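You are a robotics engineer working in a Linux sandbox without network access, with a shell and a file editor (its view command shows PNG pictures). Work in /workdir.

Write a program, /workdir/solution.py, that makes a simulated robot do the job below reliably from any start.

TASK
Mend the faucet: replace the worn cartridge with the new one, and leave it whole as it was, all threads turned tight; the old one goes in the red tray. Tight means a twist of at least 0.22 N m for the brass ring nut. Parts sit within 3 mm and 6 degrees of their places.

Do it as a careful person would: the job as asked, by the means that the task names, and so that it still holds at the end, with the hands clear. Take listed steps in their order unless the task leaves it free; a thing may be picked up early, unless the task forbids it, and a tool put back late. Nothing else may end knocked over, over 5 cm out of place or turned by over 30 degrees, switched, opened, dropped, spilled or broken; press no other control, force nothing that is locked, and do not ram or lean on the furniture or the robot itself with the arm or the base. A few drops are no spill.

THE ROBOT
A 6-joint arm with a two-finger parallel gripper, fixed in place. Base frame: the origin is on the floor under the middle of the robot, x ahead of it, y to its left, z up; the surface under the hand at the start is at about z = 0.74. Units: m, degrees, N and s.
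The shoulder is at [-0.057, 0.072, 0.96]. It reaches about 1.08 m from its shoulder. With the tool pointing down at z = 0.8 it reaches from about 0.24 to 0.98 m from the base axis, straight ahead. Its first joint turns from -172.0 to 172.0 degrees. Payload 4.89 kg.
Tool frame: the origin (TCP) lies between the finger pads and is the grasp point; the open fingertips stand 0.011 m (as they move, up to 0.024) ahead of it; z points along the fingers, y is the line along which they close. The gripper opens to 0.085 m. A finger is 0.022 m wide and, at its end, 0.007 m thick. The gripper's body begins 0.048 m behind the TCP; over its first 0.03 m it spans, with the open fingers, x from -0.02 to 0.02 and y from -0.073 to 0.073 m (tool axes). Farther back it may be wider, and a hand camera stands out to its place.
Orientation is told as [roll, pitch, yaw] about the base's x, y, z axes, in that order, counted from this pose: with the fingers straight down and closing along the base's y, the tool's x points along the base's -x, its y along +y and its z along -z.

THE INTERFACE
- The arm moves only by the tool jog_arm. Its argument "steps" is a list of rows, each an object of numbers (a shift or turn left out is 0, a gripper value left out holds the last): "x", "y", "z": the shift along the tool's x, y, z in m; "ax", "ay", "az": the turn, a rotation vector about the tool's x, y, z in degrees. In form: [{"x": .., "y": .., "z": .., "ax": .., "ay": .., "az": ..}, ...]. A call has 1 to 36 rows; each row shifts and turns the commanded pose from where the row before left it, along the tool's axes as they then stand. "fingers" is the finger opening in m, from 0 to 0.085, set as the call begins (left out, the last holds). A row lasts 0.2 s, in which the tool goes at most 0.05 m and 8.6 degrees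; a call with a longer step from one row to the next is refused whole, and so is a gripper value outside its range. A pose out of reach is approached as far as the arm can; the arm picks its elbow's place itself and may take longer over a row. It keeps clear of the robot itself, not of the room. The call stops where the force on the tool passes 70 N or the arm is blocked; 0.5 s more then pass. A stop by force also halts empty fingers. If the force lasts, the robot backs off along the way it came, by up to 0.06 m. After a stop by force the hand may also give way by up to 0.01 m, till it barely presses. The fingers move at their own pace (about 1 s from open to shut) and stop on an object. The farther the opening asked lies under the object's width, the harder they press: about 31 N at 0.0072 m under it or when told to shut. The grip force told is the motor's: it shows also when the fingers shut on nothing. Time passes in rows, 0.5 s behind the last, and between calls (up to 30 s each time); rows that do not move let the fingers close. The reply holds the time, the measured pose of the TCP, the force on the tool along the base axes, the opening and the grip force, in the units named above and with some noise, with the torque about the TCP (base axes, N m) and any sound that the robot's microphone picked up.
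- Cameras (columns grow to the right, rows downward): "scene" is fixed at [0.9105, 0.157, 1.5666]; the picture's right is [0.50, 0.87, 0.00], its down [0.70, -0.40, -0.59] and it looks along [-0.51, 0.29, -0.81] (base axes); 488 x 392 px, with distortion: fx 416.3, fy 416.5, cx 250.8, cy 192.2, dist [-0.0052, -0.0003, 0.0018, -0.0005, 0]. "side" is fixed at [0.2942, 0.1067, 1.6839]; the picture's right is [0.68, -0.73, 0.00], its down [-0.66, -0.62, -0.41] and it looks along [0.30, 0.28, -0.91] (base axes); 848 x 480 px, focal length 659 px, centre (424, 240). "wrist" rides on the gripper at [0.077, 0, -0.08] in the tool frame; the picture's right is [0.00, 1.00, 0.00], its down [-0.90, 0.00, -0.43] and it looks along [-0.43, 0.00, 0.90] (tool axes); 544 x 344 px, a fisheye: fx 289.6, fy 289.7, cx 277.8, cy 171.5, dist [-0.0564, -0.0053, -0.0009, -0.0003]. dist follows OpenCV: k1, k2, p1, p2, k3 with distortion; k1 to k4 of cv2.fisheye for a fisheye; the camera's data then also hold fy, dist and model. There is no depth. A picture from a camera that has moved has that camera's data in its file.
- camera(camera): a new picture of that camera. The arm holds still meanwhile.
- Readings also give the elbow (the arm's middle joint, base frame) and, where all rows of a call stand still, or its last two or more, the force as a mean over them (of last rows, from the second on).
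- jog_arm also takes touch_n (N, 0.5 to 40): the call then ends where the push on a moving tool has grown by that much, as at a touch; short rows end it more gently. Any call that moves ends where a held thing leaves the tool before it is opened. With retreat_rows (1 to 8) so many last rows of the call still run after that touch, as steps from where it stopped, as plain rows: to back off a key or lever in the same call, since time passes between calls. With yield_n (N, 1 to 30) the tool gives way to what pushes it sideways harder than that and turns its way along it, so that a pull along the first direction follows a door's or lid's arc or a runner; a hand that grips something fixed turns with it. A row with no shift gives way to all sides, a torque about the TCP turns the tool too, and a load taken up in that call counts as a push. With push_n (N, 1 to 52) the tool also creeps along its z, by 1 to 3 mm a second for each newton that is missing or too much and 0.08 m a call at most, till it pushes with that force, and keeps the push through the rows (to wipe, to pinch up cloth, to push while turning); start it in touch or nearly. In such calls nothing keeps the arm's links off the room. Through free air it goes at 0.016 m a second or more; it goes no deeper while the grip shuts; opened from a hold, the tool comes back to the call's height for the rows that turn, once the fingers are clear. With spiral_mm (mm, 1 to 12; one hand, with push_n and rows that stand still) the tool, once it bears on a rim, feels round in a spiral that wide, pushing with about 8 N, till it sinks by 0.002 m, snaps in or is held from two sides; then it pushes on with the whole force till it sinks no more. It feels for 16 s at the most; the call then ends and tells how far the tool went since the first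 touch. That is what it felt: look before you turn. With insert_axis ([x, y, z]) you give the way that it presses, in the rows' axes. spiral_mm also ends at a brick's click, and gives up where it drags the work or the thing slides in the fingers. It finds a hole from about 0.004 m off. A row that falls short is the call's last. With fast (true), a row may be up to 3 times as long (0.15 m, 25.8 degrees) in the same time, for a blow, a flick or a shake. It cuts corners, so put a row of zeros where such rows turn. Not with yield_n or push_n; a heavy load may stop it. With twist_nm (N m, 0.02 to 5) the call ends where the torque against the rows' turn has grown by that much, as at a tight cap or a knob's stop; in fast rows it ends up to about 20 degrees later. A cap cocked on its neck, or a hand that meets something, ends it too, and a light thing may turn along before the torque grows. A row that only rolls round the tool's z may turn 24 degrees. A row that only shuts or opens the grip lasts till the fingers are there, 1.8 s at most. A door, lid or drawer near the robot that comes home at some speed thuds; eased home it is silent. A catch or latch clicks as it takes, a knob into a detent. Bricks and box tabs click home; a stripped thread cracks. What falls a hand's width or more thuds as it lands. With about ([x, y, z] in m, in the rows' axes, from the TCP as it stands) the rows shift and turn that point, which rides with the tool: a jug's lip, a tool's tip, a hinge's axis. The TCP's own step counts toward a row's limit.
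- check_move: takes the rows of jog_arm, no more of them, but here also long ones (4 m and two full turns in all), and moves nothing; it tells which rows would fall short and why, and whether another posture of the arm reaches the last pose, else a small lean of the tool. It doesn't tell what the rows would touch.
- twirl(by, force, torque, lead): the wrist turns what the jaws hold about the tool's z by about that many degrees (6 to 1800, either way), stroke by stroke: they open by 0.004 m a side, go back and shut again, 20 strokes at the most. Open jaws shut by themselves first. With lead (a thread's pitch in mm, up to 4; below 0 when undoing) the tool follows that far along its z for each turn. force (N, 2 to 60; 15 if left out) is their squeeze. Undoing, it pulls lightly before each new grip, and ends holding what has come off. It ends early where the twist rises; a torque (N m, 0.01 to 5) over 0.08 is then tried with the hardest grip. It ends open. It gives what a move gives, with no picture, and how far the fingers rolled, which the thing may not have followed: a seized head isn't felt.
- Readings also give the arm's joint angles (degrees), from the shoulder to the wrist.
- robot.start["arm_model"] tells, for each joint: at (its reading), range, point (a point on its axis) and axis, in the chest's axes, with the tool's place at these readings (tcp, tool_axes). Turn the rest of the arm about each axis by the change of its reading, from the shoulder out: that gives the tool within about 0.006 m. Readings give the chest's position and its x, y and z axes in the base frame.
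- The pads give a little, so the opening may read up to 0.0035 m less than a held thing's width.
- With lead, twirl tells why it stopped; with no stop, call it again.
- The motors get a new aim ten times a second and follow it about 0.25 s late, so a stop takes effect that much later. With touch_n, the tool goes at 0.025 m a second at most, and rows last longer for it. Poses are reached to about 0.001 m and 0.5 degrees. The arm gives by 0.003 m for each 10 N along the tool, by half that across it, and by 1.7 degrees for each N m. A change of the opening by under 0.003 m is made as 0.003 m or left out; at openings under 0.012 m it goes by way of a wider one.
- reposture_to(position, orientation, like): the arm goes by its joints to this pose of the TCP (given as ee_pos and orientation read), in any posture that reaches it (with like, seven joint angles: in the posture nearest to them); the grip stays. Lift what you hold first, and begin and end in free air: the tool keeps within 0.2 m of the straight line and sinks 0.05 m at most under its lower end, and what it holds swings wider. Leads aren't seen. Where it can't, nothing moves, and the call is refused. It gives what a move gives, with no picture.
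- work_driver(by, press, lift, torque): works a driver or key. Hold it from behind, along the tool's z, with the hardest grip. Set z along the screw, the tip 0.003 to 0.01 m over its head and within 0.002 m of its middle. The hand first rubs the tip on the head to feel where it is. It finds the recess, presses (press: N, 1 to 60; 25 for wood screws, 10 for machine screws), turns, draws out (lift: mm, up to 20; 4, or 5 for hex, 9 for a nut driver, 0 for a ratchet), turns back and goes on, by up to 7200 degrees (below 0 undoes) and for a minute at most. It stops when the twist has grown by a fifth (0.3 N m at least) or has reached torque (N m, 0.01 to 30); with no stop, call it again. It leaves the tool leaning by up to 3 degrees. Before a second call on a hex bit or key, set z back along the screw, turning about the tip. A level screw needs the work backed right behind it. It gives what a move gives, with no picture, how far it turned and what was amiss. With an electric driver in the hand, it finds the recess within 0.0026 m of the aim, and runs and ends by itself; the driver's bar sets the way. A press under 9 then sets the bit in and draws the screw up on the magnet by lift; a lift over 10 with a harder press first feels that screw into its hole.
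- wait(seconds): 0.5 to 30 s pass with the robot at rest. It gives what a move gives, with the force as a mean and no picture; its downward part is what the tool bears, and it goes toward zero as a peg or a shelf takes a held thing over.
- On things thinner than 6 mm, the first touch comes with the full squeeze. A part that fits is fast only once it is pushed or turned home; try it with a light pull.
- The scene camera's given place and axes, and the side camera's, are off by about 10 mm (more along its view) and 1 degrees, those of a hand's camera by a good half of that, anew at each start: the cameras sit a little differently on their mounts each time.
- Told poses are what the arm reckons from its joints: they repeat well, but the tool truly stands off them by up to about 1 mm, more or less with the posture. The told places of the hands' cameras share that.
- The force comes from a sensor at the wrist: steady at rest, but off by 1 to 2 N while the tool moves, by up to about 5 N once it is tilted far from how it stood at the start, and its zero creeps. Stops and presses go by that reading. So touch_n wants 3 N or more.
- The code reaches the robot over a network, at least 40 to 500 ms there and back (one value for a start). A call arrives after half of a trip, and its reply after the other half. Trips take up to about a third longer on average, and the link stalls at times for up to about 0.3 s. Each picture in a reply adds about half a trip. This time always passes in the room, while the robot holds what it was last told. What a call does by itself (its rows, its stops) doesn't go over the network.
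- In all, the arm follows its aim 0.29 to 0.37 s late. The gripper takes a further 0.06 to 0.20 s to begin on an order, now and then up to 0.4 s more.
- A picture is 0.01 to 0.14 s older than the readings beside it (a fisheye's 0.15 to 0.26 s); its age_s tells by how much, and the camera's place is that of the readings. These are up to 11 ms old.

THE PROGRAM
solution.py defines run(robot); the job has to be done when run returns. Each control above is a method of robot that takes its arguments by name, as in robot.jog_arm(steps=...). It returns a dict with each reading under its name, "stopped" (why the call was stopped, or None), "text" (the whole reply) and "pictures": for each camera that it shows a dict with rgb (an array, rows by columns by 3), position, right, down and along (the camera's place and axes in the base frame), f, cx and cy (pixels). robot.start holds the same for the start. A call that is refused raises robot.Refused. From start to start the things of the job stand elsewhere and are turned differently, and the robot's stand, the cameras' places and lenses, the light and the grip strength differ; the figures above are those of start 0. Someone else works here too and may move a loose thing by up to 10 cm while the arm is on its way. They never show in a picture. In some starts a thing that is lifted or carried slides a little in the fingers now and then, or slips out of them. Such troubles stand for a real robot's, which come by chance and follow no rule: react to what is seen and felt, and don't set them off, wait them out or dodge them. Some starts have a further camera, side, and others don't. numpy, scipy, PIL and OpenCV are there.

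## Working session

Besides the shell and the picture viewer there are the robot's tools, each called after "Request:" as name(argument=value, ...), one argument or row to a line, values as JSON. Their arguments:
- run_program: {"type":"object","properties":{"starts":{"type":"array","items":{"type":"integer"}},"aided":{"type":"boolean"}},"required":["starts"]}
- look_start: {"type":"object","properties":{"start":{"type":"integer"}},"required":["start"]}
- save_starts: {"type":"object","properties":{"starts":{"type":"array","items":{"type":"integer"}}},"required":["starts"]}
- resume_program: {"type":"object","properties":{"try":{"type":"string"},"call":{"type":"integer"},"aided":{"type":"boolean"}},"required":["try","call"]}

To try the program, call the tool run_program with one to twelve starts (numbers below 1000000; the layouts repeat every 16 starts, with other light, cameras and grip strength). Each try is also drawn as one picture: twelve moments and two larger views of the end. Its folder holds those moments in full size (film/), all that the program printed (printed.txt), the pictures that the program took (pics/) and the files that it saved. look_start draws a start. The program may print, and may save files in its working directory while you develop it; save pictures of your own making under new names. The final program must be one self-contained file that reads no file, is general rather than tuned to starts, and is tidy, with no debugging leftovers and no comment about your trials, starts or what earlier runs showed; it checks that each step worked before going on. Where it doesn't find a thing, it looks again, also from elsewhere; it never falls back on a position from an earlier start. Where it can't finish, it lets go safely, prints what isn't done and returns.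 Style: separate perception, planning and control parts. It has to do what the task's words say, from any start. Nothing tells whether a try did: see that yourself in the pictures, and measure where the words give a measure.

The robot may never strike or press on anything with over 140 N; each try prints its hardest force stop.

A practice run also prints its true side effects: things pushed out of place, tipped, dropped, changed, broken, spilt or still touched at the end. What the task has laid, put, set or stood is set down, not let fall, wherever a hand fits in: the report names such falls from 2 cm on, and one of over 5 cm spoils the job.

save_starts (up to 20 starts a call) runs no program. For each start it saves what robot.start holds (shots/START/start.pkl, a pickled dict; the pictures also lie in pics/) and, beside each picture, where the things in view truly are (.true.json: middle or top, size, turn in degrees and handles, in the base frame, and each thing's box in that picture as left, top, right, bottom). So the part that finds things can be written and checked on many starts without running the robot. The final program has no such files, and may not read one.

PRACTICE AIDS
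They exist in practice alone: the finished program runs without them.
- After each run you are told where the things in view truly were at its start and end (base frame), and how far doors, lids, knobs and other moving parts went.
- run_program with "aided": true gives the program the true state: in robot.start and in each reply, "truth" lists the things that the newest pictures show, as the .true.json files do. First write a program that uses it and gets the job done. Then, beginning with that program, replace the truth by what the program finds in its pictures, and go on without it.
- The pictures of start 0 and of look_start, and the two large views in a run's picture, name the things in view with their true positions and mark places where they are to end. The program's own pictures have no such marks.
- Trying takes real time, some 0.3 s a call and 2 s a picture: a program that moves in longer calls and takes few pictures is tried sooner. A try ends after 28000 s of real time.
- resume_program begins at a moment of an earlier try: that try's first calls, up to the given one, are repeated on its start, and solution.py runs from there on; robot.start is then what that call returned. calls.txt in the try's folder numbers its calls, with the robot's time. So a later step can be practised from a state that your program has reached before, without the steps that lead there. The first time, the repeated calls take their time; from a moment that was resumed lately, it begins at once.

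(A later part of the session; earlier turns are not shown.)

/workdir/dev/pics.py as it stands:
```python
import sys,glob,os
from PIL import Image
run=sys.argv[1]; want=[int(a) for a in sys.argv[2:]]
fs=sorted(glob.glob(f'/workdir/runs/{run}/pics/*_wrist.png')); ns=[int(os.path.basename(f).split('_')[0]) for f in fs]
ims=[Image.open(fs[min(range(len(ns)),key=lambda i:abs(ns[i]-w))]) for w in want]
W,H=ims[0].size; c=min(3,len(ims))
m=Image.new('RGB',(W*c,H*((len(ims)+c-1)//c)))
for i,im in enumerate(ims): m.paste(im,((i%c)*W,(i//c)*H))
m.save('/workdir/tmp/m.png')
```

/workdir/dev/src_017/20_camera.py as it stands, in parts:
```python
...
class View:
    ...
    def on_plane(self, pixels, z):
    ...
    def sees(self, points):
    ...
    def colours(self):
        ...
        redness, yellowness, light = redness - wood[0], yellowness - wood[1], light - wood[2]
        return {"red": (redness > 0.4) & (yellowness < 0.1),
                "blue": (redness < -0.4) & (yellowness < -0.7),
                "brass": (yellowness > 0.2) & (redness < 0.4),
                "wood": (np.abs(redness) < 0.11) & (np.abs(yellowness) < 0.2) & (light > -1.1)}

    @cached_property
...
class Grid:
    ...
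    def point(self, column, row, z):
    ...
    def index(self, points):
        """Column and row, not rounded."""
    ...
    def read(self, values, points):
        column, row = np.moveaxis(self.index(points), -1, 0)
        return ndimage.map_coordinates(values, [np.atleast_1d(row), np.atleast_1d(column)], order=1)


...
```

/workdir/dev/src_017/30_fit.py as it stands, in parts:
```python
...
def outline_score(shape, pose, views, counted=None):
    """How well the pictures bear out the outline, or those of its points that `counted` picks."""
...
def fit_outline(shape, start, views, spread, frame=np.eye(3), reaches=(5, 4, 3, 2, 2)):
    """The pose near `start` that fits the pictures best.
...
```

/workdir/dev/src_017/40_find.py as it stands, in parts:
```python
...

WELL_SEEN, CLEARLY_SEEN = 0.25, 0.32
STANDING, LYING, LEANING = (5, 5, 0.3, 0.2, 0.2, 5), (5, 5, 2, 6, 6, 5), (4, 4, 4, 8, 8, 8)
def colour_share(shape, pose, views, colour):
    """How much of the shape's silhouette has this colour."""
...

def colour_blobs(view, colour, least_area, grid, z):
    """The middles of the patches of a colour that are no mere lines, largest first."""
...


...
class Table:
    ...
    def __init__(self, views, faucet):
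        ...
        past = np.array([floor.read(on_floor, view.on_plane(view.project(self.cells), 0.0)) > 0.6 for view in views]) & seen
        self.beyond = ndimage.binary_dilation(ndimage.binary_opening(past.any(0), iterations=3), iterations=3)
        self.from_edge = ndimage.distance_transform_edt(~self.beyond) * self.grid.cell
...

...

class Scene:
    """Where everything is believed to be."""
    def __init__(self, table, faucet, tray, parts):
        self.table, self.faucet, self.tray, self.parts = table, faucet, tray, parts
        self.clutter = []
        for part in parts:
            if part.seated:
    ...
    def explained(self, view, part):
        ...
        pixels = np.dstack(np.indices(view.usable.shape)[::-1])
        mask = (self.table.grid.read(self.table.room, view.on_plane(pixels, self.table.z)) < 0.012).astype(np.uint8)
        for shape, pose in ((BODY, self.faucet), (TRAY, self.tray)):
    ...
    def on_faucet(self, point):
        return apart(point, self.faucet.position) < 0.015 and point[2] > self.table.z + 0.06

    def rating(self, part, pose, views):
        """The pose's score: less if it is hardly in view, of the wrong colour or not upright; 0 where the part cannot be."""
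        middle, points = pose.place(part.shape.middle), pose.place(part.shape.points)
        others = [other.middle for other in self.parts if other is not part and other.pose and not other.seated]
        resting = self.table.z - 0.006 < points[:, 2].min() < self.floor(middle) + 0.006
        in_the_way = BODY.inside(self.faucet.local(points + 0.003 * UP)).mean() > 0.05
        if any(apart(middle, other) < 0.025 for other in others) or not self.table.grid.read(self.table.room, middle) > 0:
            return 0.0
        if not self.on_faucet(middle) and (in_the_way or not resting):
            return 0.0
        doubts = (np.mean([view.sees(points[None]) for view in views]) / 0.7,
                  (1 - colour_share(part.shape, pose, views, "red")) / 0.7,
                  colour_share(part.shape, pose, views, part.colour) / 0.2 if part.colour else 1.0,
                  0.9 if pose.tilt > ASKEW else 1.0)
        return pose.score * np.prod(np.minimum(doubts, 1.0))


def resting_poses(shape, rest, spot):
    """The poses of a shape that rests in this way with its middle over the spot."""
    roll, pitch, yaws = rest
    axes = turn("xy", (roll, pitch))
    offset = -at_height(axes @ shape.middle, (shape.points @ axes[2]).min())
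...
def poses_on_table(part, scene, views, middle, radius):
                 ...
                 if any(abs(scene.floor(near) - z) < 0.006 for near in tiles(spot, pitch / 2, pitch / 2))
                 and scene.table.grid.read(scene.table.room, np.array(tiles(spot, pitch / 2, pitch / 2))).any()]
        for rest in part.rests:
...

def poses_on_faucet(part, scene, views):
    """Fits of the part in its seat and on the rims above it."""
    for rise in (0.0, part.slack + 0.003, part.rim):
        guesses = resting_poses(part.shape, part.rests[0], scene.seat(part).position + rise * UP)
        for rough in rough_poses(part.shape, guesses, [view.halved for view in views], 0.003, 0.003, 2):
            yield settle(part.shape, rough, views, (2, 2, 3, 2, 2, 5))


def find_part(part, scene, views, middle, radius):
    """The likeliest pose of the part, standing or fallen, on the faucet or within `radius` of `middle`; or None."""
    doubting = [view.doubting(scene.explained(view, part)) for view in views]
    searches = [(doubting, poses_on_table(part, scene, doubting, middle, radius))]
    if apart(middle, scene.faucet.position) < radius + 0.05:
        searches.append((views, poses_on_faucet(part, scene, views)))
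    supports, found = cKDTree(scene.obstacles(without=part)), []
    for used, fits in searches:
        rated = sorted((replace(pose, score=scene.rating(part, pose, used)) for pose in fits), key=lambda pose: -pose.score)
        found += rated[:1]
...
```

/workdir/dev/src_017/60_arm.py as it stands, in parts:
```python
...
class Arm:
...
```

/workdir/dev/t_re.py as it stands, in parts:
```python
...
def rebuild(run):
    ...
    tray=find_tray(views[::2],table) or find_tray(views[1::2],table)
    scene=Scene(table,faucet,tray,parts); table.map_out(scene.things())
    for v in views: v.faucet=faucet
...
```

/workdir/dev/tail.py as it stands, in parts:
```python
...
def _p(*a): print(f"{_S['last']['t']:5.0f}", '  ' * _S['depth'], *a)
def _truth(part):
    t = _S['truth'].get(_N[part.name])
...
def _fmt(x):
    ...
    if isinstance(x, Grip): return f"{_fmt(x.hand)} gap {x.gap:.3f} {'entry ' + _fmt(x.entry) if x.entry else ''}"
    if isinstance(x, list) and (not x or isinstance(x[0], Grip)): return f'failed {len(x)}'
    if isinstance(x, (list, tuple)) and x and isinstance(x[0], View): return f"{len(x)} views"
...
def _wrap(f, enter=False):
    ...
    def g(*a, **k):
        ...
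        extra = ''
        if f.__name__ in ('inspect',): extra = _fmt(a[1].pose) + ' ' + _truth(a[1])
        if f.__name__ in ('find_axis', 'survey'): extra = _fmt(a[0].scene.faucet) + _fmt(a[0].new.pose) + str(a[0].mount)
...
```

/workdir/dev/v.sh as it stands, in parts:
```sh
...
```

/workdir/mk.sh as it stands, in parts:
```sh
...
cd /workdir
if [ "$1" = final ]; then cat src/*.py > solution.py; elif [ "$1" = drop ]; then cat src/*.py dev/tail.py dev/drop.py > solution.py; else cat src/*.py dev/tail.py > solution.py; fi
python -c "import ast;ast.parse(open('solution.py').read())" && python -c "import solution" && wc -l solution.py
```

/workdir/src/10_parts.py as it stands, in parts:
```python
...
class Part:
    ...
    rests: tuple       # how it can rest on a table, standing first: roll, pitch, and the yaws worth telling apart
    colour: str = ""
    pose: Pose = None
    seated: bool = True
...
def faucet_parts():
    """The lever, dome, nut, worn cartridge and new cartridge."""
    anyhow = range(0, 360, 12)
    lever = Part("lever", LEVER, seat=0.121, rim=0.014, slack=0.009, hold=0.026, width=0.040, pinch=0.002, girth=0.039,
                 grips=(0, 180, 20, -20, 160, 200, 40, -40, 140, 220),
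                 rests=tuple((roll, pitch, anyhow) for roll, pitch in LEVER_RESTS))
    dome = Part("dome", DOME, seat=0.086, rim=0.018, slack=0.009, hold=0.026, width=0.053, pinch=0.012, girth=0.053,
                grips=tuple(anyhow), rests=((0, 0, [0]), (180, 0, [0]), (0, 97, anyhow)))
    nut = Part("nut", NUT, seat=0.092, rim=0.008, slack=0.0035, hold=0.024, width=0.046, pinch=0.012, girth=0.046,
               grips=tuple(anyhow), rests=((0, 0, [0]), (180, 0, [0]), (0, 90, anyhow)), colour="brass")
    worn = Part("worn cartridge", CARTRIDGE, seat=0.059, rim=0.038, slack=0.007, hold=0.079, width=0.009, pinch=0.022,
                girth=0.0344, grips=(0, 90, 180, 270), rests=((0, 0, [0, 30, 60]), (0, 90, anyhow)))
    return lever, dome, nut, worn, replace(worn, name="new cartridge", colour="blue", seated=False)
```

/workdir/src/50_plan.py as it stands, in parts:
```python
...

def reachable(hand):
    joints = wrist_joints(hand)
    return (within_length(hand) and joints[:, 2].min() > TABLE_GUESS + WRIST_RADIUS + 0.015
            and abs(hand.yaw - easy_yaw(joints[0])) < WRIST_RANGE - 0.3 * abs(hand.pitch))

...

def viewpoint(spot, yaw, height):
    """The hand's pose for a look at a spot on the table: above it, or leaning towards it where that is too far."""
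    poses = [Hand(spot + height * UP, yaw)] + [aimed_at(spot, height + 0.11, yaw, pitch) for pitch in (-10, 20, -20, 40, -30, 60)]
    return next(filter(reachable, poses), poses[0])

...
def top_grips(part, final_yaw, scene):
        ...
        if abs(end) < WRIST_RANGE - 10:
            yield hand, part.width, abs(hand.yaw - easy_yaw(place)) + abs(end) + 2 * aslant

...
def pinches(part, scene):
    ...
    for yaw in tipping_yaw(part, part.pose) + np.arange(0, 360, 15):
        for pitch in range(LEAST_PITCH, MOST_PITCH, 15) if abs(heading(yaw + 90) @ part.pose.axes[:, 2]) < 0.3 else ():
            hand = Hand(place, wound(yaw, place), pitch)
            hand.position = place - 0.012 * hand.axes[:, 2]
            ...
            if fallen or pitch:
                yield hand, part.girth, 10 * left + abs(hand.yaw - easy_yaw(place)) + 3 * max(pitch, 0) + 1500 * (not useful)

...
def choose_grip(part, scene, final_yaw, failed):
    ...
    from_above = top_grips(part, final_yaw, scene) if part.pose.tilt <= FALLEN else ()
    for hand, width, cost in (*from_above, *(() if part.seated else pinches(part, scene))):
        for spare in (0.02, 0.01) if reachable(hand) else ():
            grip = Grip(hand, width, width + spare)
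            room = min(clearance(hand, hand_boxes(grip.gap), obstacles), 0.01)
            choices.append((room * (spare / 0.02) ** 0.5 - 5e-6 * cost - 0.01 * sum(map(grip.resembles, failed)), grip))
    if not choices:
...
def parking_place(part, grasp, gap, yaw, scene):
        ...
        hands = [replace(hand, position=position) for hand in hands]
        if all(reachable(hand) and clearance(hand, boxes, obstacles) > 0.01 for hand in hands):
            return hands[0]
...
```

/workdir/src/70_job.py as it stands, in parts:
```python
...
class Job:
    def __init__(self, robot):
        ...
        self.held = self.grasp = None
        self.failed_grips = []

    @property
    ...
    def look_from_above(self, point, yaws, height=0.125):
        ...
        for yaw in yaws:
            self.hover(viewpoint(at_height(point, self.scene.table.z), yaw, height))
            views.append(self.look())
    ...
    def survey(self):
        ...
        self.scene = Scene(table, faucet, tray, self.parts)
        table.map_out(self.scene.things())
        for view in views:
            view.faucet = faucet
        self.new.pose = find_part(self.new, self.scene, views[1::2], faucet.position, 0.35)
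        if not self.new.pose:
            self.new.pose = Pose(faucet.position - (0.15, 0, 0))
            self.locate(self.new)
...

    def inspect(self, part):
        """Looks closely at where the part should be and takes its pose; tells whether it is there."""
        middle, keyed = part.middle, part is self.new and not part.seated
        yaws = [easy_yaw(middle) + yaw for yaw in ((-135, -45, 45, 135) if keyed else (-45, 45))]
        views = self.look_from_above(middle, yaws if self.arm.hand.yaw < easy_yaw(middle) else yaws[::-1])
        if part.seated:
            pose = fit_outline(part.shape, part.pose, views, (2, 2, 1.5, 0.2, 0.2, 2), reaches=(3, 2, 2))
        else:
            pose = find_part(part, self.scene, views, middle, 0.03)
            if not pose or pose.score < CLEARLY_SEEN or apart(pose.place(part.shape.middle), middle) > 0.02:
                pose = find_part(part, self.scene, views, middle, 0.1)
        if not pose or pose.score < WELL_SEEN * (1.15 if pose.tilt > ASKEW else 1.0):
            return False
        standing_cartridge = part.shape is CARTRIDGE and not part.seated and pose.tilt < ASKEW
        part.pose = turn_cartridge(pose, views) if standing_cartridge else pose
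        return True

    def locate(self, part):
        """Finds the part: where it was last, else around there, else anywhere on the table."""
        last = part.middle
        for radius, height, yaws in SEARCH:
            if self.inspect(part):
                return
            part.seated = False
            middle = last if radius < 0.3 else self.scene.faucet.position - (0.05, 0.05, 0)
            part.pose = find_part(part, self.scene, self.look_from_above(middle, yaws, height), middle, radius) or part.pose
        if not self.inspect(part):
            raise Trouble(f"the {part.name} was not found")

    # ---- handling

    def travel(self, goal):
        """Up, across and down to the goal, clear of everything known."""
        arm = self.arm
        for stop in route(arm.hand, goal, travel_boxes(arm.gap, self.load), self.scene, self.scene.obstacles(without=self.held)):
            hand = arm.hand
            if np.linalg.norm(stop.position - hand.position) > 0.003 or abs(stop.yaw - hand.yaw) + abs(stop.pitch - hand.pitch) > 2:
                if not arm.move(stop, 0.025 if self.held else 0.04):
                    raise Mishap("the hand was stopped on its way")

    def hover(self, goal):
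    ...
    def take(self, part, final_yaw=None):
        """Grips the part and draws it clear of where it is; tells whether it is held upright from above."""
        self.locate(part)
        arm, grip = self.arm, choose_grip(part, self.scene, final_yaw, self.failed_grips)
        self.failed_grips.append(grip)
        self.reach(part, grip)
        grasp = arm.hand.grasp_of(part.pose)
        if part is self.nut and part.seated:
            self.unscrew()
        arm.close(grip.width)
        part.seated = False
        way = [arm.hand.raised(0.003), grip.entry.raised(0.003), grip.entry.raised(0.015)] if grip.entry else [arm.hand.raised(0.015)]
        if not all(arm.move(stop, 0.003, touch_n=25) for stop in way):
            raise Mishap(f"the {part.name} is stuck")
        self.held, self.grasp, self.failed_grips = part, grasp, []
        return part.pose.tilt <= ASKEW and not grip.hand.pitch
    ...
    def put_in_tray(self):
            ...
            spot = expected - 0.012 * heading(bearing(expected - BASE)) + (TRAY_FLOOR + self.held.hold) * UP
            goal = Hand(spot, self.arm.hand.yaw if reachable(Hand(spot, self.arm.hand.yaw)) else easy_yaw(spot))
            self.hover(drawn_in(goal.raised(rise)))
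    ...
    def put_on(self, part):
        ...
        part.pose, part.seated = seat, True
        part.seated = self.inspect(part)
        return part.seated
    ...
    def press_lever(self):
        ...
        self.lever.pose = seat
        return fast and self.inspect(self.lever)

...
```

```bash
cd /workdir && python - <<'E'
def sub(a,b):
    global s
    assert s.count(a)==1,(s.count(a),a); s=s.replace(a,b)

p='src/20_camera.py'; s=open(p).read()
sub('''        return {"red": (redness > 0.4) & (yellowness < 0.1),
                "blue": (redness < -0.4) & (yellowness < -0.7),
                "brass": (yellowness > 0.2) & (redness < 0.4),
                "wood": (np.abs(redness) < 0.11) & (np.abs(yellowness) < 0.2) & (light > -1.1)}
''','''        masks = {"red": (redness > 0.4) & (yellowness < 0.1),
                 "blue": (redness < -0.4) & (yellowness < -0.7),
                 "brass": (yellowness > 0.2) & (redness < 0.4),
                 "wood": (np.abs(redness) < 0.11) & (np.abs(yellowness) < 0.2) & (light > -1.1)}
        return {**masks, "other": ~(masks["red"] | masks["wood"])}
''')
sub('''        return ndimage.map_coordinates(values, [np.atleast_1d(row), np.atleast_1d(column)], order=1)
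''','''        return ndimage.map_coordinates(values, [np.atleast_1d(row), np.atleast_1d(column)], order=1, mode="nearest")

    def depth(self, mask):
        """How far each cell lies within the mask."""
        return ndimage.distance_transform_edt(mask) * self.cell
''')
open(p,'w').write(s)

p='src/10_parts.py'; s=open(p).read()
sub('''    colour: str = ""
''','''    colour: str = "other"
''')
open(p,'w').write(s)

p='src/40_find.py'; s=open(p).read()
sub("WELL_SEEN, CLEARLY_SEEN = 0.25, 0.32","FAINTLY_SEEN, WELL_SEEN, CLEARLY_SEEN = 0.18, 0.25, 0.33")
a=s.index('        self.beyond = ndimage'); b=s.index('class Scene')
s=s[:a]+'''        self.beyond = ndimage.binary_dilation(large_patches(ndimage.binary_opening(past.any(0), iterations=3), 100), iterations=3)
        self.from_edge = self.grid.depth(~self.beyond)
        self.faucet = faucet
        self.room = self.expanse = self.from_unknown = self.unknown = None

    def map_out(self, known):
        """Parts the top from what stands around it; `known` are the points of the things of the job.

        `room` tells how far a cell lies within the top that is surely free, `expanse` within the top that may be.
        """
        covered = cKDTree(known[:, :2]).query(self.cells[..., :2])[0] < 0.025

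        def around_faucet(mask):
            labels, _ = ndimage.label(ndimage.binary_closing(mask | covered, iterations=2))
            column, row = self.grid.index(self.faucet.position).astype(int)
            return ndimage.binary_fill_holes(labels == labels[row, column])

        bare = around_faucet(self.wood)
        top = bare & around_faucet(self.level)
        self.room = self.grid.depth(top)
        self.expanse = self.grid.depth(bare & (self.grid.depth(self.grid.depth(~top) < 0.06) > 0.055))
        taken = ~(bare | self.beyond)
        heights = np.minimum(2.5 * self.grid.depth(taken), 0.28)
        self.unknown = (self.cells + heights[..., None] * UP)[::2, ::2][taken[::2, ::2]]
        self.from_unknown = self.grid.depth(heights < 0.05)


'''+s[b:]
sub('''def colour_blobs(''','''def large_patches(mask, least_cells):
    labels, _ = ndimage.label(mask)
    return mask & (np.bincount(labels.ravel())[labels] > least_cells)


def colour_blobs(''')
sub("self.table.grid.read(self.table.room, view.on_plane(pixels, self.table.z)) < 0.012","self.table.grid.read(self.table.expanse, view.on_plane(pixels, self.table.z)) < 0.012")
a=s.index('    def rating(self'); b=s.index('def resting_poses')
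s=s[:a]+'''    def rating(self, part, pose, views):
        """The pose's score: less if it is hardly in view, of the wrong colour or not upright; 0 where the part cannot be."""
        middle, points = pose.place(part.shape.middle), pose.place(part.shape.points)
        others = [other.middle for other in self.parts if other is not part and other.pose and not other.seated]
        resting = self.table.z - 0.006 < points[:, 2].min() < self.floor(middle) + 0.006
        in_the_way = BODY.inside(self.faucet.local(points + 0.003 * UP)).mean() > 0.05
        if any(apart(middle, other) < 0.025 for other in others) or not self.table.grid.read(self.table.expanse, middle) > 0:
            return 0.0
        if not self.on_faucet(middle) and (in_the_way or not resting):
            return 0.0
        doubts = [np.mean([view.sees(points[None]) for view in views]) / 0.7,
                  colour_share(part.shape, pose, views, part.colour) / 0.2,
                  0.9 if pose.tilt > ASKEW else 1.0,
                  0.6 if any(apart(middle, place) < 0.015 for place in self.tried) else 1.0]
        if self.on_faucet(middle):
            upper = outline_score(part.shape, pose, views, lambda local: local[:, 2] > 0.69 * part.shape.high[2])
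            doubts.append(upper / max(pose.score, 0.01))
        return pose.score * np.prod(np.minimum(doubts, 1.0))


'''+s[b:]
sub('''        self.clutter = []
''','''        self.clutter = []       # points of things that turned up where a part was to be put down
        self.tried = []         # places that seemed to hold a lost part and did not
''')
sub("return apart(point, self.faucet.position) < 0.015 and point[2] > self.table.z + 0.06","return apart(point, self.faucet.position) < 0.035 and point[2] > self.table.z + 0.08")
sub("scene.table.grid.read(scene.table.room, np.array(tiles(spot, pitch / 2, pitch / 2))).any()]","scene.table.grid.read(scene.table.expanse, np.array(tiles(spot, pitch / 2, pitch / 2))).any()]")
a=s.index('def poses_on_faucet'); b=s.index('    if apart(middle, scene.faucet.position) < radius')
s=s[:a]+'''def poses_on_faucet(part, scene, views):
    """Fits of the part in its seat, on the rims above it, and hanging over the uppermost rim."""
    small, seat = [view.halved for view in views], scene.seat(part).position
    for rise in (0.0, part.slack + 0.003, part.rim):
        for rough in rough_poses(part.shape, resting_poses(part.shape, part.rests[0], seat + rise * UP), small, 0.003, 0.003, 2):
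            yield settle(part.shape, rough, views, (2, 2, 3, 2, 2, 5))
    for pitch in (25, 50, 80) if part.shape is not CARTRIDGE else ():
        guesses = [Pose(seat + (part.rim + 0.003) * UP, turn("yz", (pitch, yaw))) for yaw in range(0, 360, 15)]
        for rough in rough_poses(part.shape, guesses, small, 0.009, 0.003, 2):
            yield settle(part.shape, rough, views, LEANING)


def find_part(part, scene, views, middle, radius):
    """The likeliest pose of the part, standing or fallen, on the faucet or within `radius` of `middle`; or None."""
    doubting = views if part.colour == "blue" else [view.doubting(scene.explained(view, part)) for view in views]
    searches = [(doubting, poses_on_table(part, scene, doubting, middle, radius))]
'''+s[b:]
open(p,'w').write(s)

p='src/50_plan.py'; s=open(p).read()
sub('''def reachable(hand):
    joints = wrist_joints(hand)
    return (within_length(hand) and joints[:, 2].min() > TABLE_GUESS + WRIST_RADIUS + 0.015
''','''def reachable(hand, table):
    """Whether the arm can take this pose; a hand that leans far keeps its wrist away from things of unknown height."""
    joints = wrist_joints(hand)
    swings_free = abs(hand.pitch) <= 30 or table.grid.read(table.from_unknown, joints).min() > WRIST_RADIUS + 0.04
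    return (within_length(hand) and swings_free and joints[:, 2].min() > table.z + WRIST_RADIUS + 0.015
''')
sub('''def viewpoint(spot, yaw, height):
    """The hand's pose for a look at a spot on the table: above it, or leaning towards it where that is too far."""
''','''def viewpoint(point, yaw, height, table):
    """The hand's pose for a look at the table at this point: above it, or leaning towards it where that is too far."""
    spot = at_height(point, table.z)
''')
sub("return next(filter(reachable, poses), poses[0])","return next((hand for hand in poses if reachable(hand, table)), poses[0])")
sub("yield hand, part.width, abs(","yield Grip(hand, part.width, part.width), abs(")
sub('''        for pitch in range(LEAST_PITCH, MOST_PITCH, 15) if abs(heading(yaw + 90) @ part.pose.axes[:, 2]) < 0.3 else ():
''','''        askew = abs(heading(yaw + 90) @ part.pose.axes[:, 2])
        for pitch in range(LEAST_PITCH, MOST_PITCH, 15) if askew < 0.3 else ():
''')
sub('''                yield hand, part.girth, 10 * left + abs(hand.yaw - easy_yaw(place)) + 3 * max(pitch, 0) + 1500 * (not useful)''',
'''                cost = 10 * left + abs(hand.yaw - easy_yaw(place)) + 3 * max(pitch, 0) + 1500 * (not useful)
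                yield Grip(hand, part.girth, part.girth + 0.03 * askew), cost''')
sub('''    for hand, width, cost in (*from_above, *(() if part.seated else pinches(part, scene))):
        for spare in (0.02, 0.01) if reachable(hand) else ():
            grip = Grip(hand, width, width + spare)
            room = min(clearance(hand, hand_boxes(grip.gap), obstacles), 0.01)
''','''    for snug, cost in (*from_above, *(() if part.seated else pinches(part, scene))):
        for spare in (0.02, 0.01) if reachable(snug.hand, scene.table) else ():
            grip = replace(snug, gap=snug.gap + spare)
            room = min(clearance(grip.hand, hand_boxes(grip.gap), obstacles), 0.01)
''')
sub("if all(reachable(hand) and","if all(reachable(hand, scene.table) and")
open(p,'w').write(s)

p='src/70_job.py'; s=open(p).read()
sub("self.hover(viewpoint(at_height(point, self.scene.table.z), yaw, height))","self.hover(viewpoint(point, yaw, height, self.scene.table))")
sub('''        table.map_out(self.scene.things())
        for view in views:
            view.faucet = faucet
''','''        for view in views:
            view.faucet = faucet
        blue = [spot for view in views for spot in colour_blobs(view, "blue", 0.0005, table.grid, table.z + 0.02)]
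        table.map_out(np.vstack([self.scene.things(), *blue]))
''')
a=s.index('    def inspect(self'); b=s.index('    # ---- handling')
s=s[:a]+'''    def inspect(self, part):
        """Looks closely at where the part should be; returns the pose that fits best there, or None."""
        middle, keyed = part.middle, part is self.new and not part.seated
        yaws = [easy_yaw(middle) + yaw for yaw in ((-135, -45, 45, 135) if keyed else (-45, 45))]
        views = self.look_from_above(middle, yaws if self.arm.hand.yaw < easy_yaw(middle) else yaws[::-1])
        if part.seated:
            return fit_outline(part.shape, part.pose, views, (2, 2, 1.5, 0.2, 0.2, 2), reaches=(3, 2, 2))
        pose = find_part(part, self.scene, views, middle, 0.03)
        if not pose or pose.score < CLEARLY_SEEN or apart(pose.place(part.shape.middle), middle) > 0.02:
            pose = find_part(part, self.scene, views, middle, 0.1)
        if pose and part.shape is CARTRIDGE and pose.tilt < ASKEW:
            return replace(turn_cartridge(pose, views), score=pose.score)
        return pose

    def confirm(self, part):
        """Whether a close look shows the part where it should be."""
        pose = self.inspect(part)
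        return bool(pose and pose.score > WELL_SEEN)

    def locate(self, part):
        """Finds the part: where it was last, else around there, else anywhere on the table."""
        scene, last, sightings = self.scene, part.middle, []
        for stage in (*SEARCH, None):
            pose = self.inspect(part)
            if pose:
                expected = not sightings and apart(pose.place(part.shape.middle), last) < 0.008
                sightings.append(pose)
                if pose.score > (WELL_SEEN if expected else CLEARLY_SEEN):
                    break
                scene.tried.append(pose.place(part.shape.middle))
            part.seated = False
            if stage:
                radius, height, yaws = stage
                middle = last if radius < 0.3 else scene.faucet.position - (0.05, 0.05, 0)
                part.pose = find_part(part, scene, self.look_from_above(middle, yaws, height), middle, radius) or part.pose
        if not sightings or best(sightings).score < FAINTLY_SEEN:
            raise Trouble(f"the {part.name} was not found")
        part.pose = best(sightings)

'''+s[b:]
open(p,'w').write(s)
E
```

```text
(no output)
```

```bash
cd /workdir && python - <<'E'
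def sub(a,b,n=1):
    global s
    assert s.count(a)==n,(s.count(a),a); s=s.replace(a,b)
p='src/40_find.py'; s=open(p).read()
sub('''        self.tried = []         # places that seemed to hold a lost part and did not
''','')
sub("def rating(self, part, pose, views):","def rating(self, part, pose, views, doubted):")
sub('''"""The pose's score: less if it is hardly in view, of the wrong colour or not upright; 0 where the part cannot be."""''',
'''"""The pose's score: 0 where the part cannot be, and less for each reason to doubt it."""''')
sub("0.6 if any(apart(middle, place) < 0.015 for place in self.tried) else 1.0]","0.6 if any(apart(middle, other.place(part.shape.middle)) < 0.015 for other in doubted) else 1.0]")
a=s.index('def find_part(')
s=s[:a]+'''def find_part(part, scene, views, middle, radius, doubted=()):
    """The likeliest pose of the part, standing or fallen, on the faucet or within `radius` of `middle`; or None.

    Poses near the `doubted` ones count for less.
    """
    wary = views if part.colour == "blue" else [view.doubting(scene.explained(view, part)) for view in views]
    searches = [(wary, poses_on_table(part, scene, wary, middle, radius))]
    if apart(middle, scene.faucet.position) < radius + 0.05:
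        searches.append((views, poses_on_faucet(part, scene, views)))
    supports, found = cKDTree(scene.obstacles(without=part)), []
    for used, fits in searches:
        rated = sorted((replace(pose, score=scene.rating(part, pose, used, doubted)) for pose in fits), key=lambda pose: -pose.score)
        found += rated[:1]
        for rested in rated[:3]:
            leaning = settle(part.shape, settle(part.shape, rested, used, LEANING), used, LEANING)
            if supports.query(leaning.place(part.shape.points))[0].min() < 0.005:
                found.append(replace(leaning, score=0.85 * scene.rating(part, leaning, used, doubted)))
    return best(pose for pose in found if pose.score > 0)
'''
open(p,'w').write(s)

p='src/70_job.py'; s=open(p).read()
sub("def inspect(self, part):","def inspect(self, part, doubted=()):")
sub("find_part(part, self.scene, views, middle, 0.03)","find_part(part, self.scene, views, middle, 0.03, doubted)")
sub("find_part(part, self.scene, views, middle, 0.1)","find_part(part, self.scene, views, middle, 0.1, doubted)")
a=s.index('    def locate(self'); b=s.index('    # ---- handling')
s=s[:a]+'''    def search(self, part, last, stage, doubted):
        """Looks over the table from higher up; returns the likeliest pose of the part, or None."""
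        radius, height, yaws = stage
        middle = last if radius < 0.3 else self.scene.faucet.position - (0.05, 0.05, 0)
        return find_part(part, self.scene, self.look_from_above(middle, yaws, height), middle, radius, doubted)

    def locate(self, part):
        """Finds the part: where it was last, else around there, else anywhere on the table."""
        last, sightings = part.middle, []
        for stage in (None, *SEARCH):
            if stage:
                part.seated = False
                part.pose = self.search(part, last, stage, self.phantoms + sightings) or part.pose
            pose = self.inspect(part, self.phantoms + sightings)
            if pose:
                sightings.append(pose)
                expected = np.linalg.norm(pose.place(part.shape.middle) - last) < 0.008
                if pose.score > (WELL_SEEN if expected else CLEARLY_SEEN):
                    break
        if not sightings or best(sightings).score < FAINTLY_SEEN:
            raise Trouble(f"the {part.name} was not found")
        part.pose = best(sightings)

'''+s[b:]
sub('''        self.failed_grips = []
''','''        self.failed_grips, self.phantoms = [], []       # since a part was last taken; phantoms are poses that held nothing
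''')
sub('''        self.locate(part)
        arm, grip = self.arm, choose_grip(part, self.scene, final_yaw, self.failed_grips)
''','''        self.locate(part)
        for other in self.parts:
            if other is not part and not (part.seated or other.seated) and apart(other.middle, part.middle) < 0.08:
                self.locate(other)
        arm, grip = self.arm, choose_grip(part, self.scene, final_yaw, self.failed_grips)
''')
sub('''        arm.close(grip.width)
        part.seated = False
''','''        part.seated = False
        try:
            arm.close(grip.width)
        except Mishap:
            self.phantoms += [part.pose] if arm.gap < 0.003 else []
            raise
''')
sub("self.held, self.grasp, self.failed_grips = part, grasp, []","self.held, self.grasp, self.failed_grips, self.phantoms = part, grasp, [], []")
sub("if reachable(Hand(spot, self.arm.hand.yaw))","if reachable(Hand(spot, self.arm.hand.yaw), self.scene.table)")
sub("part.seated = self.inspect(part)","part.seated = self.confirm(part)")
sub("return fast and self.inspect(self.lever)","return fast and self.confirm(self.lever)")
open(p,'w').write(s)

p='dev/tail.py'; s=open(p).read()
sub("def _truth(part):","def _truth(part, pose):\n    if not pose: return ''\n    part = replace(part, pose=pose)")
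sub("extra = _fmt(a[1].pose) + ' ' + _truth(a[1])","extra = _truth(a[1], r)")
sub("isinstance(x[0], Grip)): return f'failed {len(x)}'","isinstance(x[0], (Grip, Pose))): return f'[{len(x)}]'")
open(p,'w').write(s)
p='dev/t_re.py'; s=open(p).read()
sub("scene=Scene(table,faucet,tray,parts); table.map_out(scene.things())","scene=Scene(table,faucet,tray,parts); table.map_out(np.vstack([scene.things(),*[s for v in views for s in colour_blobs(v,'blue',0.0005,table.grid,table.z+0.02)]]))")
open(p,'w').write(s)
E
cat > dev/t_replay.py <<'E'
"""replays find_part calls of a run: python t_replay.py RUN t0 t1 [maxradius]"""
from t_re import *
from t_fp import place_others
import re
run,t0,t1=sys.argv[1],float(sys.argv[2]),float(sys.argv[3]); rmax=float(sys.argv[4]) if len(sys.argv)>4 else 1
scene,parts,L,view=rebuild(run); P={p.name:p for p in parts}; print(run,'new',fp(parts[4].pose))
for line in open(f'/workdir/runs/{run}/printed.txt'):
    k=re.match(r'\s*(\d+)\s+- find_part (.*?) (\d) views \[(.*?)\] (\S+) .*=> (.*)',line)
    if not k or not t0<=float(k[1])<=t1 or float(k[5])>rmax or float(k[1])<50: continue
    t=float(k[1]); part=P[k[2]]; part.seated=False; sel=[(c,d) for c,d in L if d['t']<=t+4][-int(k[3]):]
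    T={}
    for c,d in L:
        if int(c)<=int(sel[-1][0]): T.update(tr(d))
    place_others(scene,parts,T,part)
    for p in parts:
        if T.get(NAMES[p.name],{}).get('tilt',0)>5 and p is not part: p.pose=None
    c0=time.time(); p=find_part(part,scene,[view(d) for c,d in sel],np.array(k[4].split(),float),float(k[5])); tt=T[NAMES[part.name]]
    old=re.search(r'sc (\S+)\)',k[6]); e=np.linalg.norm(p.place((part.shape.low+part.shape.high)/2)-tt['centre'])*1000 if p else -1
    print(f"{t:.0f} {part.name} r{k[5]} old {old and old[1]} => {fp(p)} err {e:.0f} truetilt {tt['tilt']} {time.time()-c0:.0f}s",flush=True)
E
cd dev && ( (python -W ignore t_replay.py 018_start15 0 0; python -W ignore t_replay.py 018_start1 360 440; python -W ignore t_replay.py 018_start2 440 570;  python -W ignore t_replay.py 016_start4 100 700 0.11) > ../tmp/a.txt 2>&1 & (python -W ignore t_replay.py 018_start12 110 270; python -W ignore t_replay.py 017_start7 90 240) > ../tmp/b.txt 2>&1; wait); cat ../tmp/a.txt ../tmp/b.txt
```

```text
018_start15 new [423.02 750.05 740.01] yaw -4 tilt 0 sc 0.30
018_start1 new [418.16 546.3  740.16] yaw 57 tilt 0 sc 0.35
373 worn cartridge r0.03 old 0.31 => [701.81 559.25 759.39] yaw -4 tilt 101 sc 0.09 err 209 truetilt 90 2s
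373 worn cartridge r0.1 old 0.31 => [555.72 606.88 740.2 ] yaw 29 tilt 0 sc 0.17 err 192 truetilt 90 5s
403 worn cartridge r0.03 old 0.32 => [640.06 626.9  796.58] yaw -1 tilt 2 sc 0.27 err 255 truetilt 90 1s
403 worn cartridge r0.1 old 0.32 => [544.4  622.42 740.14] yaw 59 tilt 0 sc 0.29 err 205 truetilt 90 6s
431 worn cartridge r0.03 old 0.32 => [640.64 626.3  795.01] yaw -1 tilt 1 sc 0.24 err 254 truetilt 90 1s
431 worn cartridge r0.1 old 0.32 => [544.26 627.05 740.12] yaw 9 tilt 0 sc 0.29 err 208 truetilt 90 5s
018_start2 new [394.13 530.02 741.21] yaw 30 tilt 0 sc 0.26
448 worn cartridge r0.03 old 0.16 => [754.34 449.29 762.45] yaw 178 tilt 89 sc 0.15 err 27 truetilt 65 1s
448 worn cartridge r0.1 old 0.26 => [740.92 411.04 761.32] yaw -26 tilt 90 sc 0.22 err 21 truetilt 65 4s
460 worn cartridge r0.14 old 0.24 => [737.1  401.9  760.29] yaw 48 tilt 69 sc 0.23 err 3 truetilt 65 7s
472 worn cartridge r0.03 old 0.20 => [736.52 402.32 763.61] yaw -45 tilt 92 sc 0.20 err 15 truetilt 65 1s
472 worn cartridge r0.1 old 0.20 => [736.52 402.32 763.61] yaw -45 tilt 92 sc 0.20 err 15 truetilt 65 4s
491 worn cartridge r0.14 old 0.25 => [744.98 424.57 741.19] yaw 3 tilt 0 sc 0.17 err 12 truetilt 65 7s
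504 worn cartridge r0.03 old 0.19 => [737.57 402.03 758.29] yaw 74 tilt 69 sc 0.22 err 5 truetilt 65 1s
504 worn cartridge r0.1 old 0.19 => [737.57 402.03 758.29] yaw 74 tilt 69 sc 0.22 err 5 truetilt 65 4s
516 worn cartridge r0.35 old 0.30 => [585.73 526.49 799.8 ] yaw 4 tilt 2 sc 0.23 err 197 truetilt 65 17s
538 worn cartridge r0.03 old 0.27 => [589.12 530.41 835.31] yaw -2 tilt 4 sc 0.18 err 211 truetilt 65 1s
538 worn cartridge r0.1 old 0.27 => [589.12 530.41 835.31] yaw -2 tilt 4 sc 0.18 err 211 truetilt 65 6s
569 worn cartridge r0.03 old 0.30 => [583.93 526.52 839.45] yaw -2 tilt 1 sc 0.20 err 215 truetilt 65 1s
569 worn cartridge r0.1 old 0.30 => [583.93 526.52 839.45] yaw -2 tilt 1 sc 0.20 err 215 truetilt 65 6s
016_start4 new [445.95 463.83 740.52] yaw -1 tilt 0 sc 0.43
106 lever r0.03 old 0.17 => [624.26 498.9  758.78] yaw -7 tilt 84 sc 0.10 err 816 truetilt 175 2s
145 lever r0.03 old 0.27 => [722.76 580.16 788.59] yaw 158 tilt 149 sc 0.13 err 872 truetilt 175 4s
198 dome r0.03 old 0.50 => [556.61 459.85 740.48] yaw 1 tilt 0 sc 0.51 err 1 truetilt 0 1s
390 nut r0.03 old 0.66 => [507.17 580.02 740.05] yaw -0 tilt 0 sc 0.66 err 0 truetilt 0 1s
442 worn cartridge r0.03 old 0.39 => [801.73 467.29 741.03] yaw -1 tilt 0 sc 0.39 err 3 truetilt 0 1s
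459 new cartridge r0.03 old 0.54 => [446.21 464.35 740.17] yaw -15 tilt 0 sc 0.52 err 1 truetilt 0 1s
513 nut r0.03 old 0.67 => [507.27 579.63 740.3 ] yaw -1 tilt 0 sc 0.67 err 1 truetilt 0 1s
686 dome r0.03 old 0.49 => [556.35 459.98 740.48] yaw 1 tilt 0 sc 0.51 err 1 truetilt 0 1s
018_start12 new [590.87 564.55 741.12] yaw 4 tilt 0 sc 0.37
119 lever r0.03 old 0.13 => [636.75 450.24 784.61] yaw 106 tilt 172 sc 0.13 err 115 truetilt 79 6s
119 lever r0.1 old 0.14 => [725.09 459.36 778.82] yaw 165 tilt 94 sc 0.13 err 82 truetilt 79 26s
156 lever r0.14 old 0.27 => [691.37 481.19 875.02] yaw 8 tilt 78 sc 0.37 err 2 truetilt 79 48s
193 lever r0.03 old 0.25 => [690.66 480.79 875.78] yaw 7 tilt 79 sc 0.38 err 2 truetilt 79 3s
193 lever r0.1 old 0.25 => [690.66 480.79 875.78] yaw 7 tilt 79 sc 0.38 err 2 truetilt 79 30s
226 lever r0.03 old 0.21 => [690.64 480.44 875.7 ] yaw -13 tilt 79 sc 0.41 err 2 truetilt 79 3s
226 lever r0.1 old 0.21 => [690.64 480.44 875.7 ] yaw -13 tilt 79 sc 0.41 err 2 truetilt 79 28s
261 lever r0.14 old 0.28 => [690.83 480.81 876.01] yaw -11 tilt 79 sc 0.36 err 1 truetilt 79 49s
017_start7 new [441.83 679.03 739.51] yaw -4 tilt 0 sc 0.48
96 lever r0.03 old 0.21 => [597.23 680.36 877.57] yaw 169 tilt 81 sc 0.19 err 219 truetilt 0 3s
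96 lever r0.1 old 0.21 => [597.23 680.36 877.57] yaw 169 tilt 81 sc 0.19 err 219 truetilt 0 28s
128 lever r0.14 old 0.37 => [700.74 786.31 769.79] yaw -15 tilt 144 sc 0.33 err 11 truetilt 0 48s
164 lever r0.03 old 0.25 => [707.63 794.76 767.17] yaw -3 tilt 176 sc 0.24 err 11 truetilt 0 2s
164 lever r0.1 old 0.25 => [707.63 794.76 767.17] yaw -3 tilt 176 sc 0.24 err 11 truetilt 0 14s
193 lever r0.14 old 0.34 => [715.23 795.75 764.17] yaw -11 tilt 170 sc 0.34 err 7 truetilt 0 46s
235 lever r0.03 old 0.25 => [714.12 791.32 765.94] yaw 1 tilt 175 sc 0.25 err 8 truetilt 0 2s
235 lever r0.1 old 0.23 => [714.12 791.32 765.94] yaw 1 tilt 175 sc 0.25 err 8 truetilt 0 15s
```

```bash
cd /workdir && for s in 1 2 12 13 14; do dev/v.sh 018_start$s 150 | grep -m1 "find_part new"; done; python - <<'E'
def sub(a,b,n=1):
    global s
    assert s.count(a)==n,(s.count(a),a); s=s.replace(a,b)
p='/workdir/src/10_parts.py'; s=open(p).read()
sub("rests=((0, 0, [0]), (180, 0, [0]), (0, 97, anyhow)))","rests=((0, 0, [0]), (180, 0, [0]), (0, 97, anyhow), *propped(25)))")
sub("rests=((0, 0, [0]), (180, 0, [0]), (0, 90, anyhow)), colour","rests=((0, 0, [0]), (180, 0, [0]), (0, 90, anyhow), *propped(25)), colour")
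sub("rests=((0, 0, [0, 30, 60]), (0, 90, anyhow)))","rests=((0, 0, [0, 30, 60]), (0, 90, anyhow), *propped(68)))")
sub('''    anyhow = range(0, 360, 12)
''','''    anyhow = range(0, 360, 12)

    def propped(tilt):
        return (0, tilt, anyhow), (0, 180 - tilt, anyhow)

''')
open(p,'w').write(s)
E
cd dev; python -W ignore t_replay.py 018_start2 440 510; cd ..; ls runs/018_start2/pics | grep wrist.png | tr -d 'wrist_.png' | tr '\n' ' ' | cut -c100-260; python dev/pics.py 018_start2 150 153 166
```

```text
 42 - find_part new cartridge 4 views [0.6372 0.6293 0.7402] 0.35 => ([0.4182 0.5463 0.7402] yaw 57.5 sc 0.33) cpu 35
 50 - find_part new cartridge 4 views [0.5868 0.5299 0.7413] 0.35 => ([0.3937 0.5299 0.7412] yaw -0.8 sc 0.25) cpu 32
 48 - find_part new cartridge 4 views [0.6866 0.4805 0.7413] 0.35 => ([0.5909 0.5645 0.7411] yaw 3.7 sc 0.40) cpu 36
 42 - find_part new cartridge 4 views [0.4866 0.5302 0.7396] 0.35 => ([0.3593 0.4036 0.7394] yaw 48.7 sc 0.47) cpu 36
 39 - find_part new cartridge 4 views [0.5865 0.5793 0.7409] 0.35 => ([0.3707 0.4643 0.7407] yaw 1.8 sc 0.35) cpu 33
018_start2 new [394.13 530.02 741.21] yaw 30 tilt 0 sc 0.26
448 worn cartridge r0.03 old 0.16 => [754.34 449.29 762.45] yaw 178 tilt 89 sc 0.15 err 27 truetilt 65 1s
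448 worn cartridge r0.1 old 0.26 => [737.38 403.43 760.05] yaw 89 tilt 63 sc 0.31 err 2 truetilt 65 10s
460 worn cartridge r0.14 old 0.24 => [737.67 403.73 757.37] yaw 60 tilt 64 sc 0.24 err 4 truetilt 65 18s
472 worn cartridge r0.03 old 0.20 => [737.   403.36 759.63] yaw 64 tilt 64 sc 0.30 err 2 truetilt 65 1s
472 worn cartridge r0.1 old 0.20 => [737.   403.36 759.63] yaw 64 tilt 64 sc 0.30 err 2 truetilt 65 9s
491 worn cartridge r0.14 old 0.25 => [737.15 403.04 759.96] yaw 63 tilt 66 sc 0.28 err 2 truetilt 65 18s
504 worn cartridge r0.03 old 0.19 => [737.4  403.34 759.21] yaw 63 tilt 64 sc 0.29 err 2 truetilt 65 1s
504 worn cartridge r0.1 old 0.19 => [737.4  403.34 759.21] yaw 63 tilt 64 sc 0.29 err 2 truetilt 65 8s
 101 104 106 108 132 141 143 146 148 151 160 168 170 172 175 177 179 181 184 186 188 191 193 196 198 202 210 212 215 227 229 232 243 245 247 259 261 263 273 275 
```

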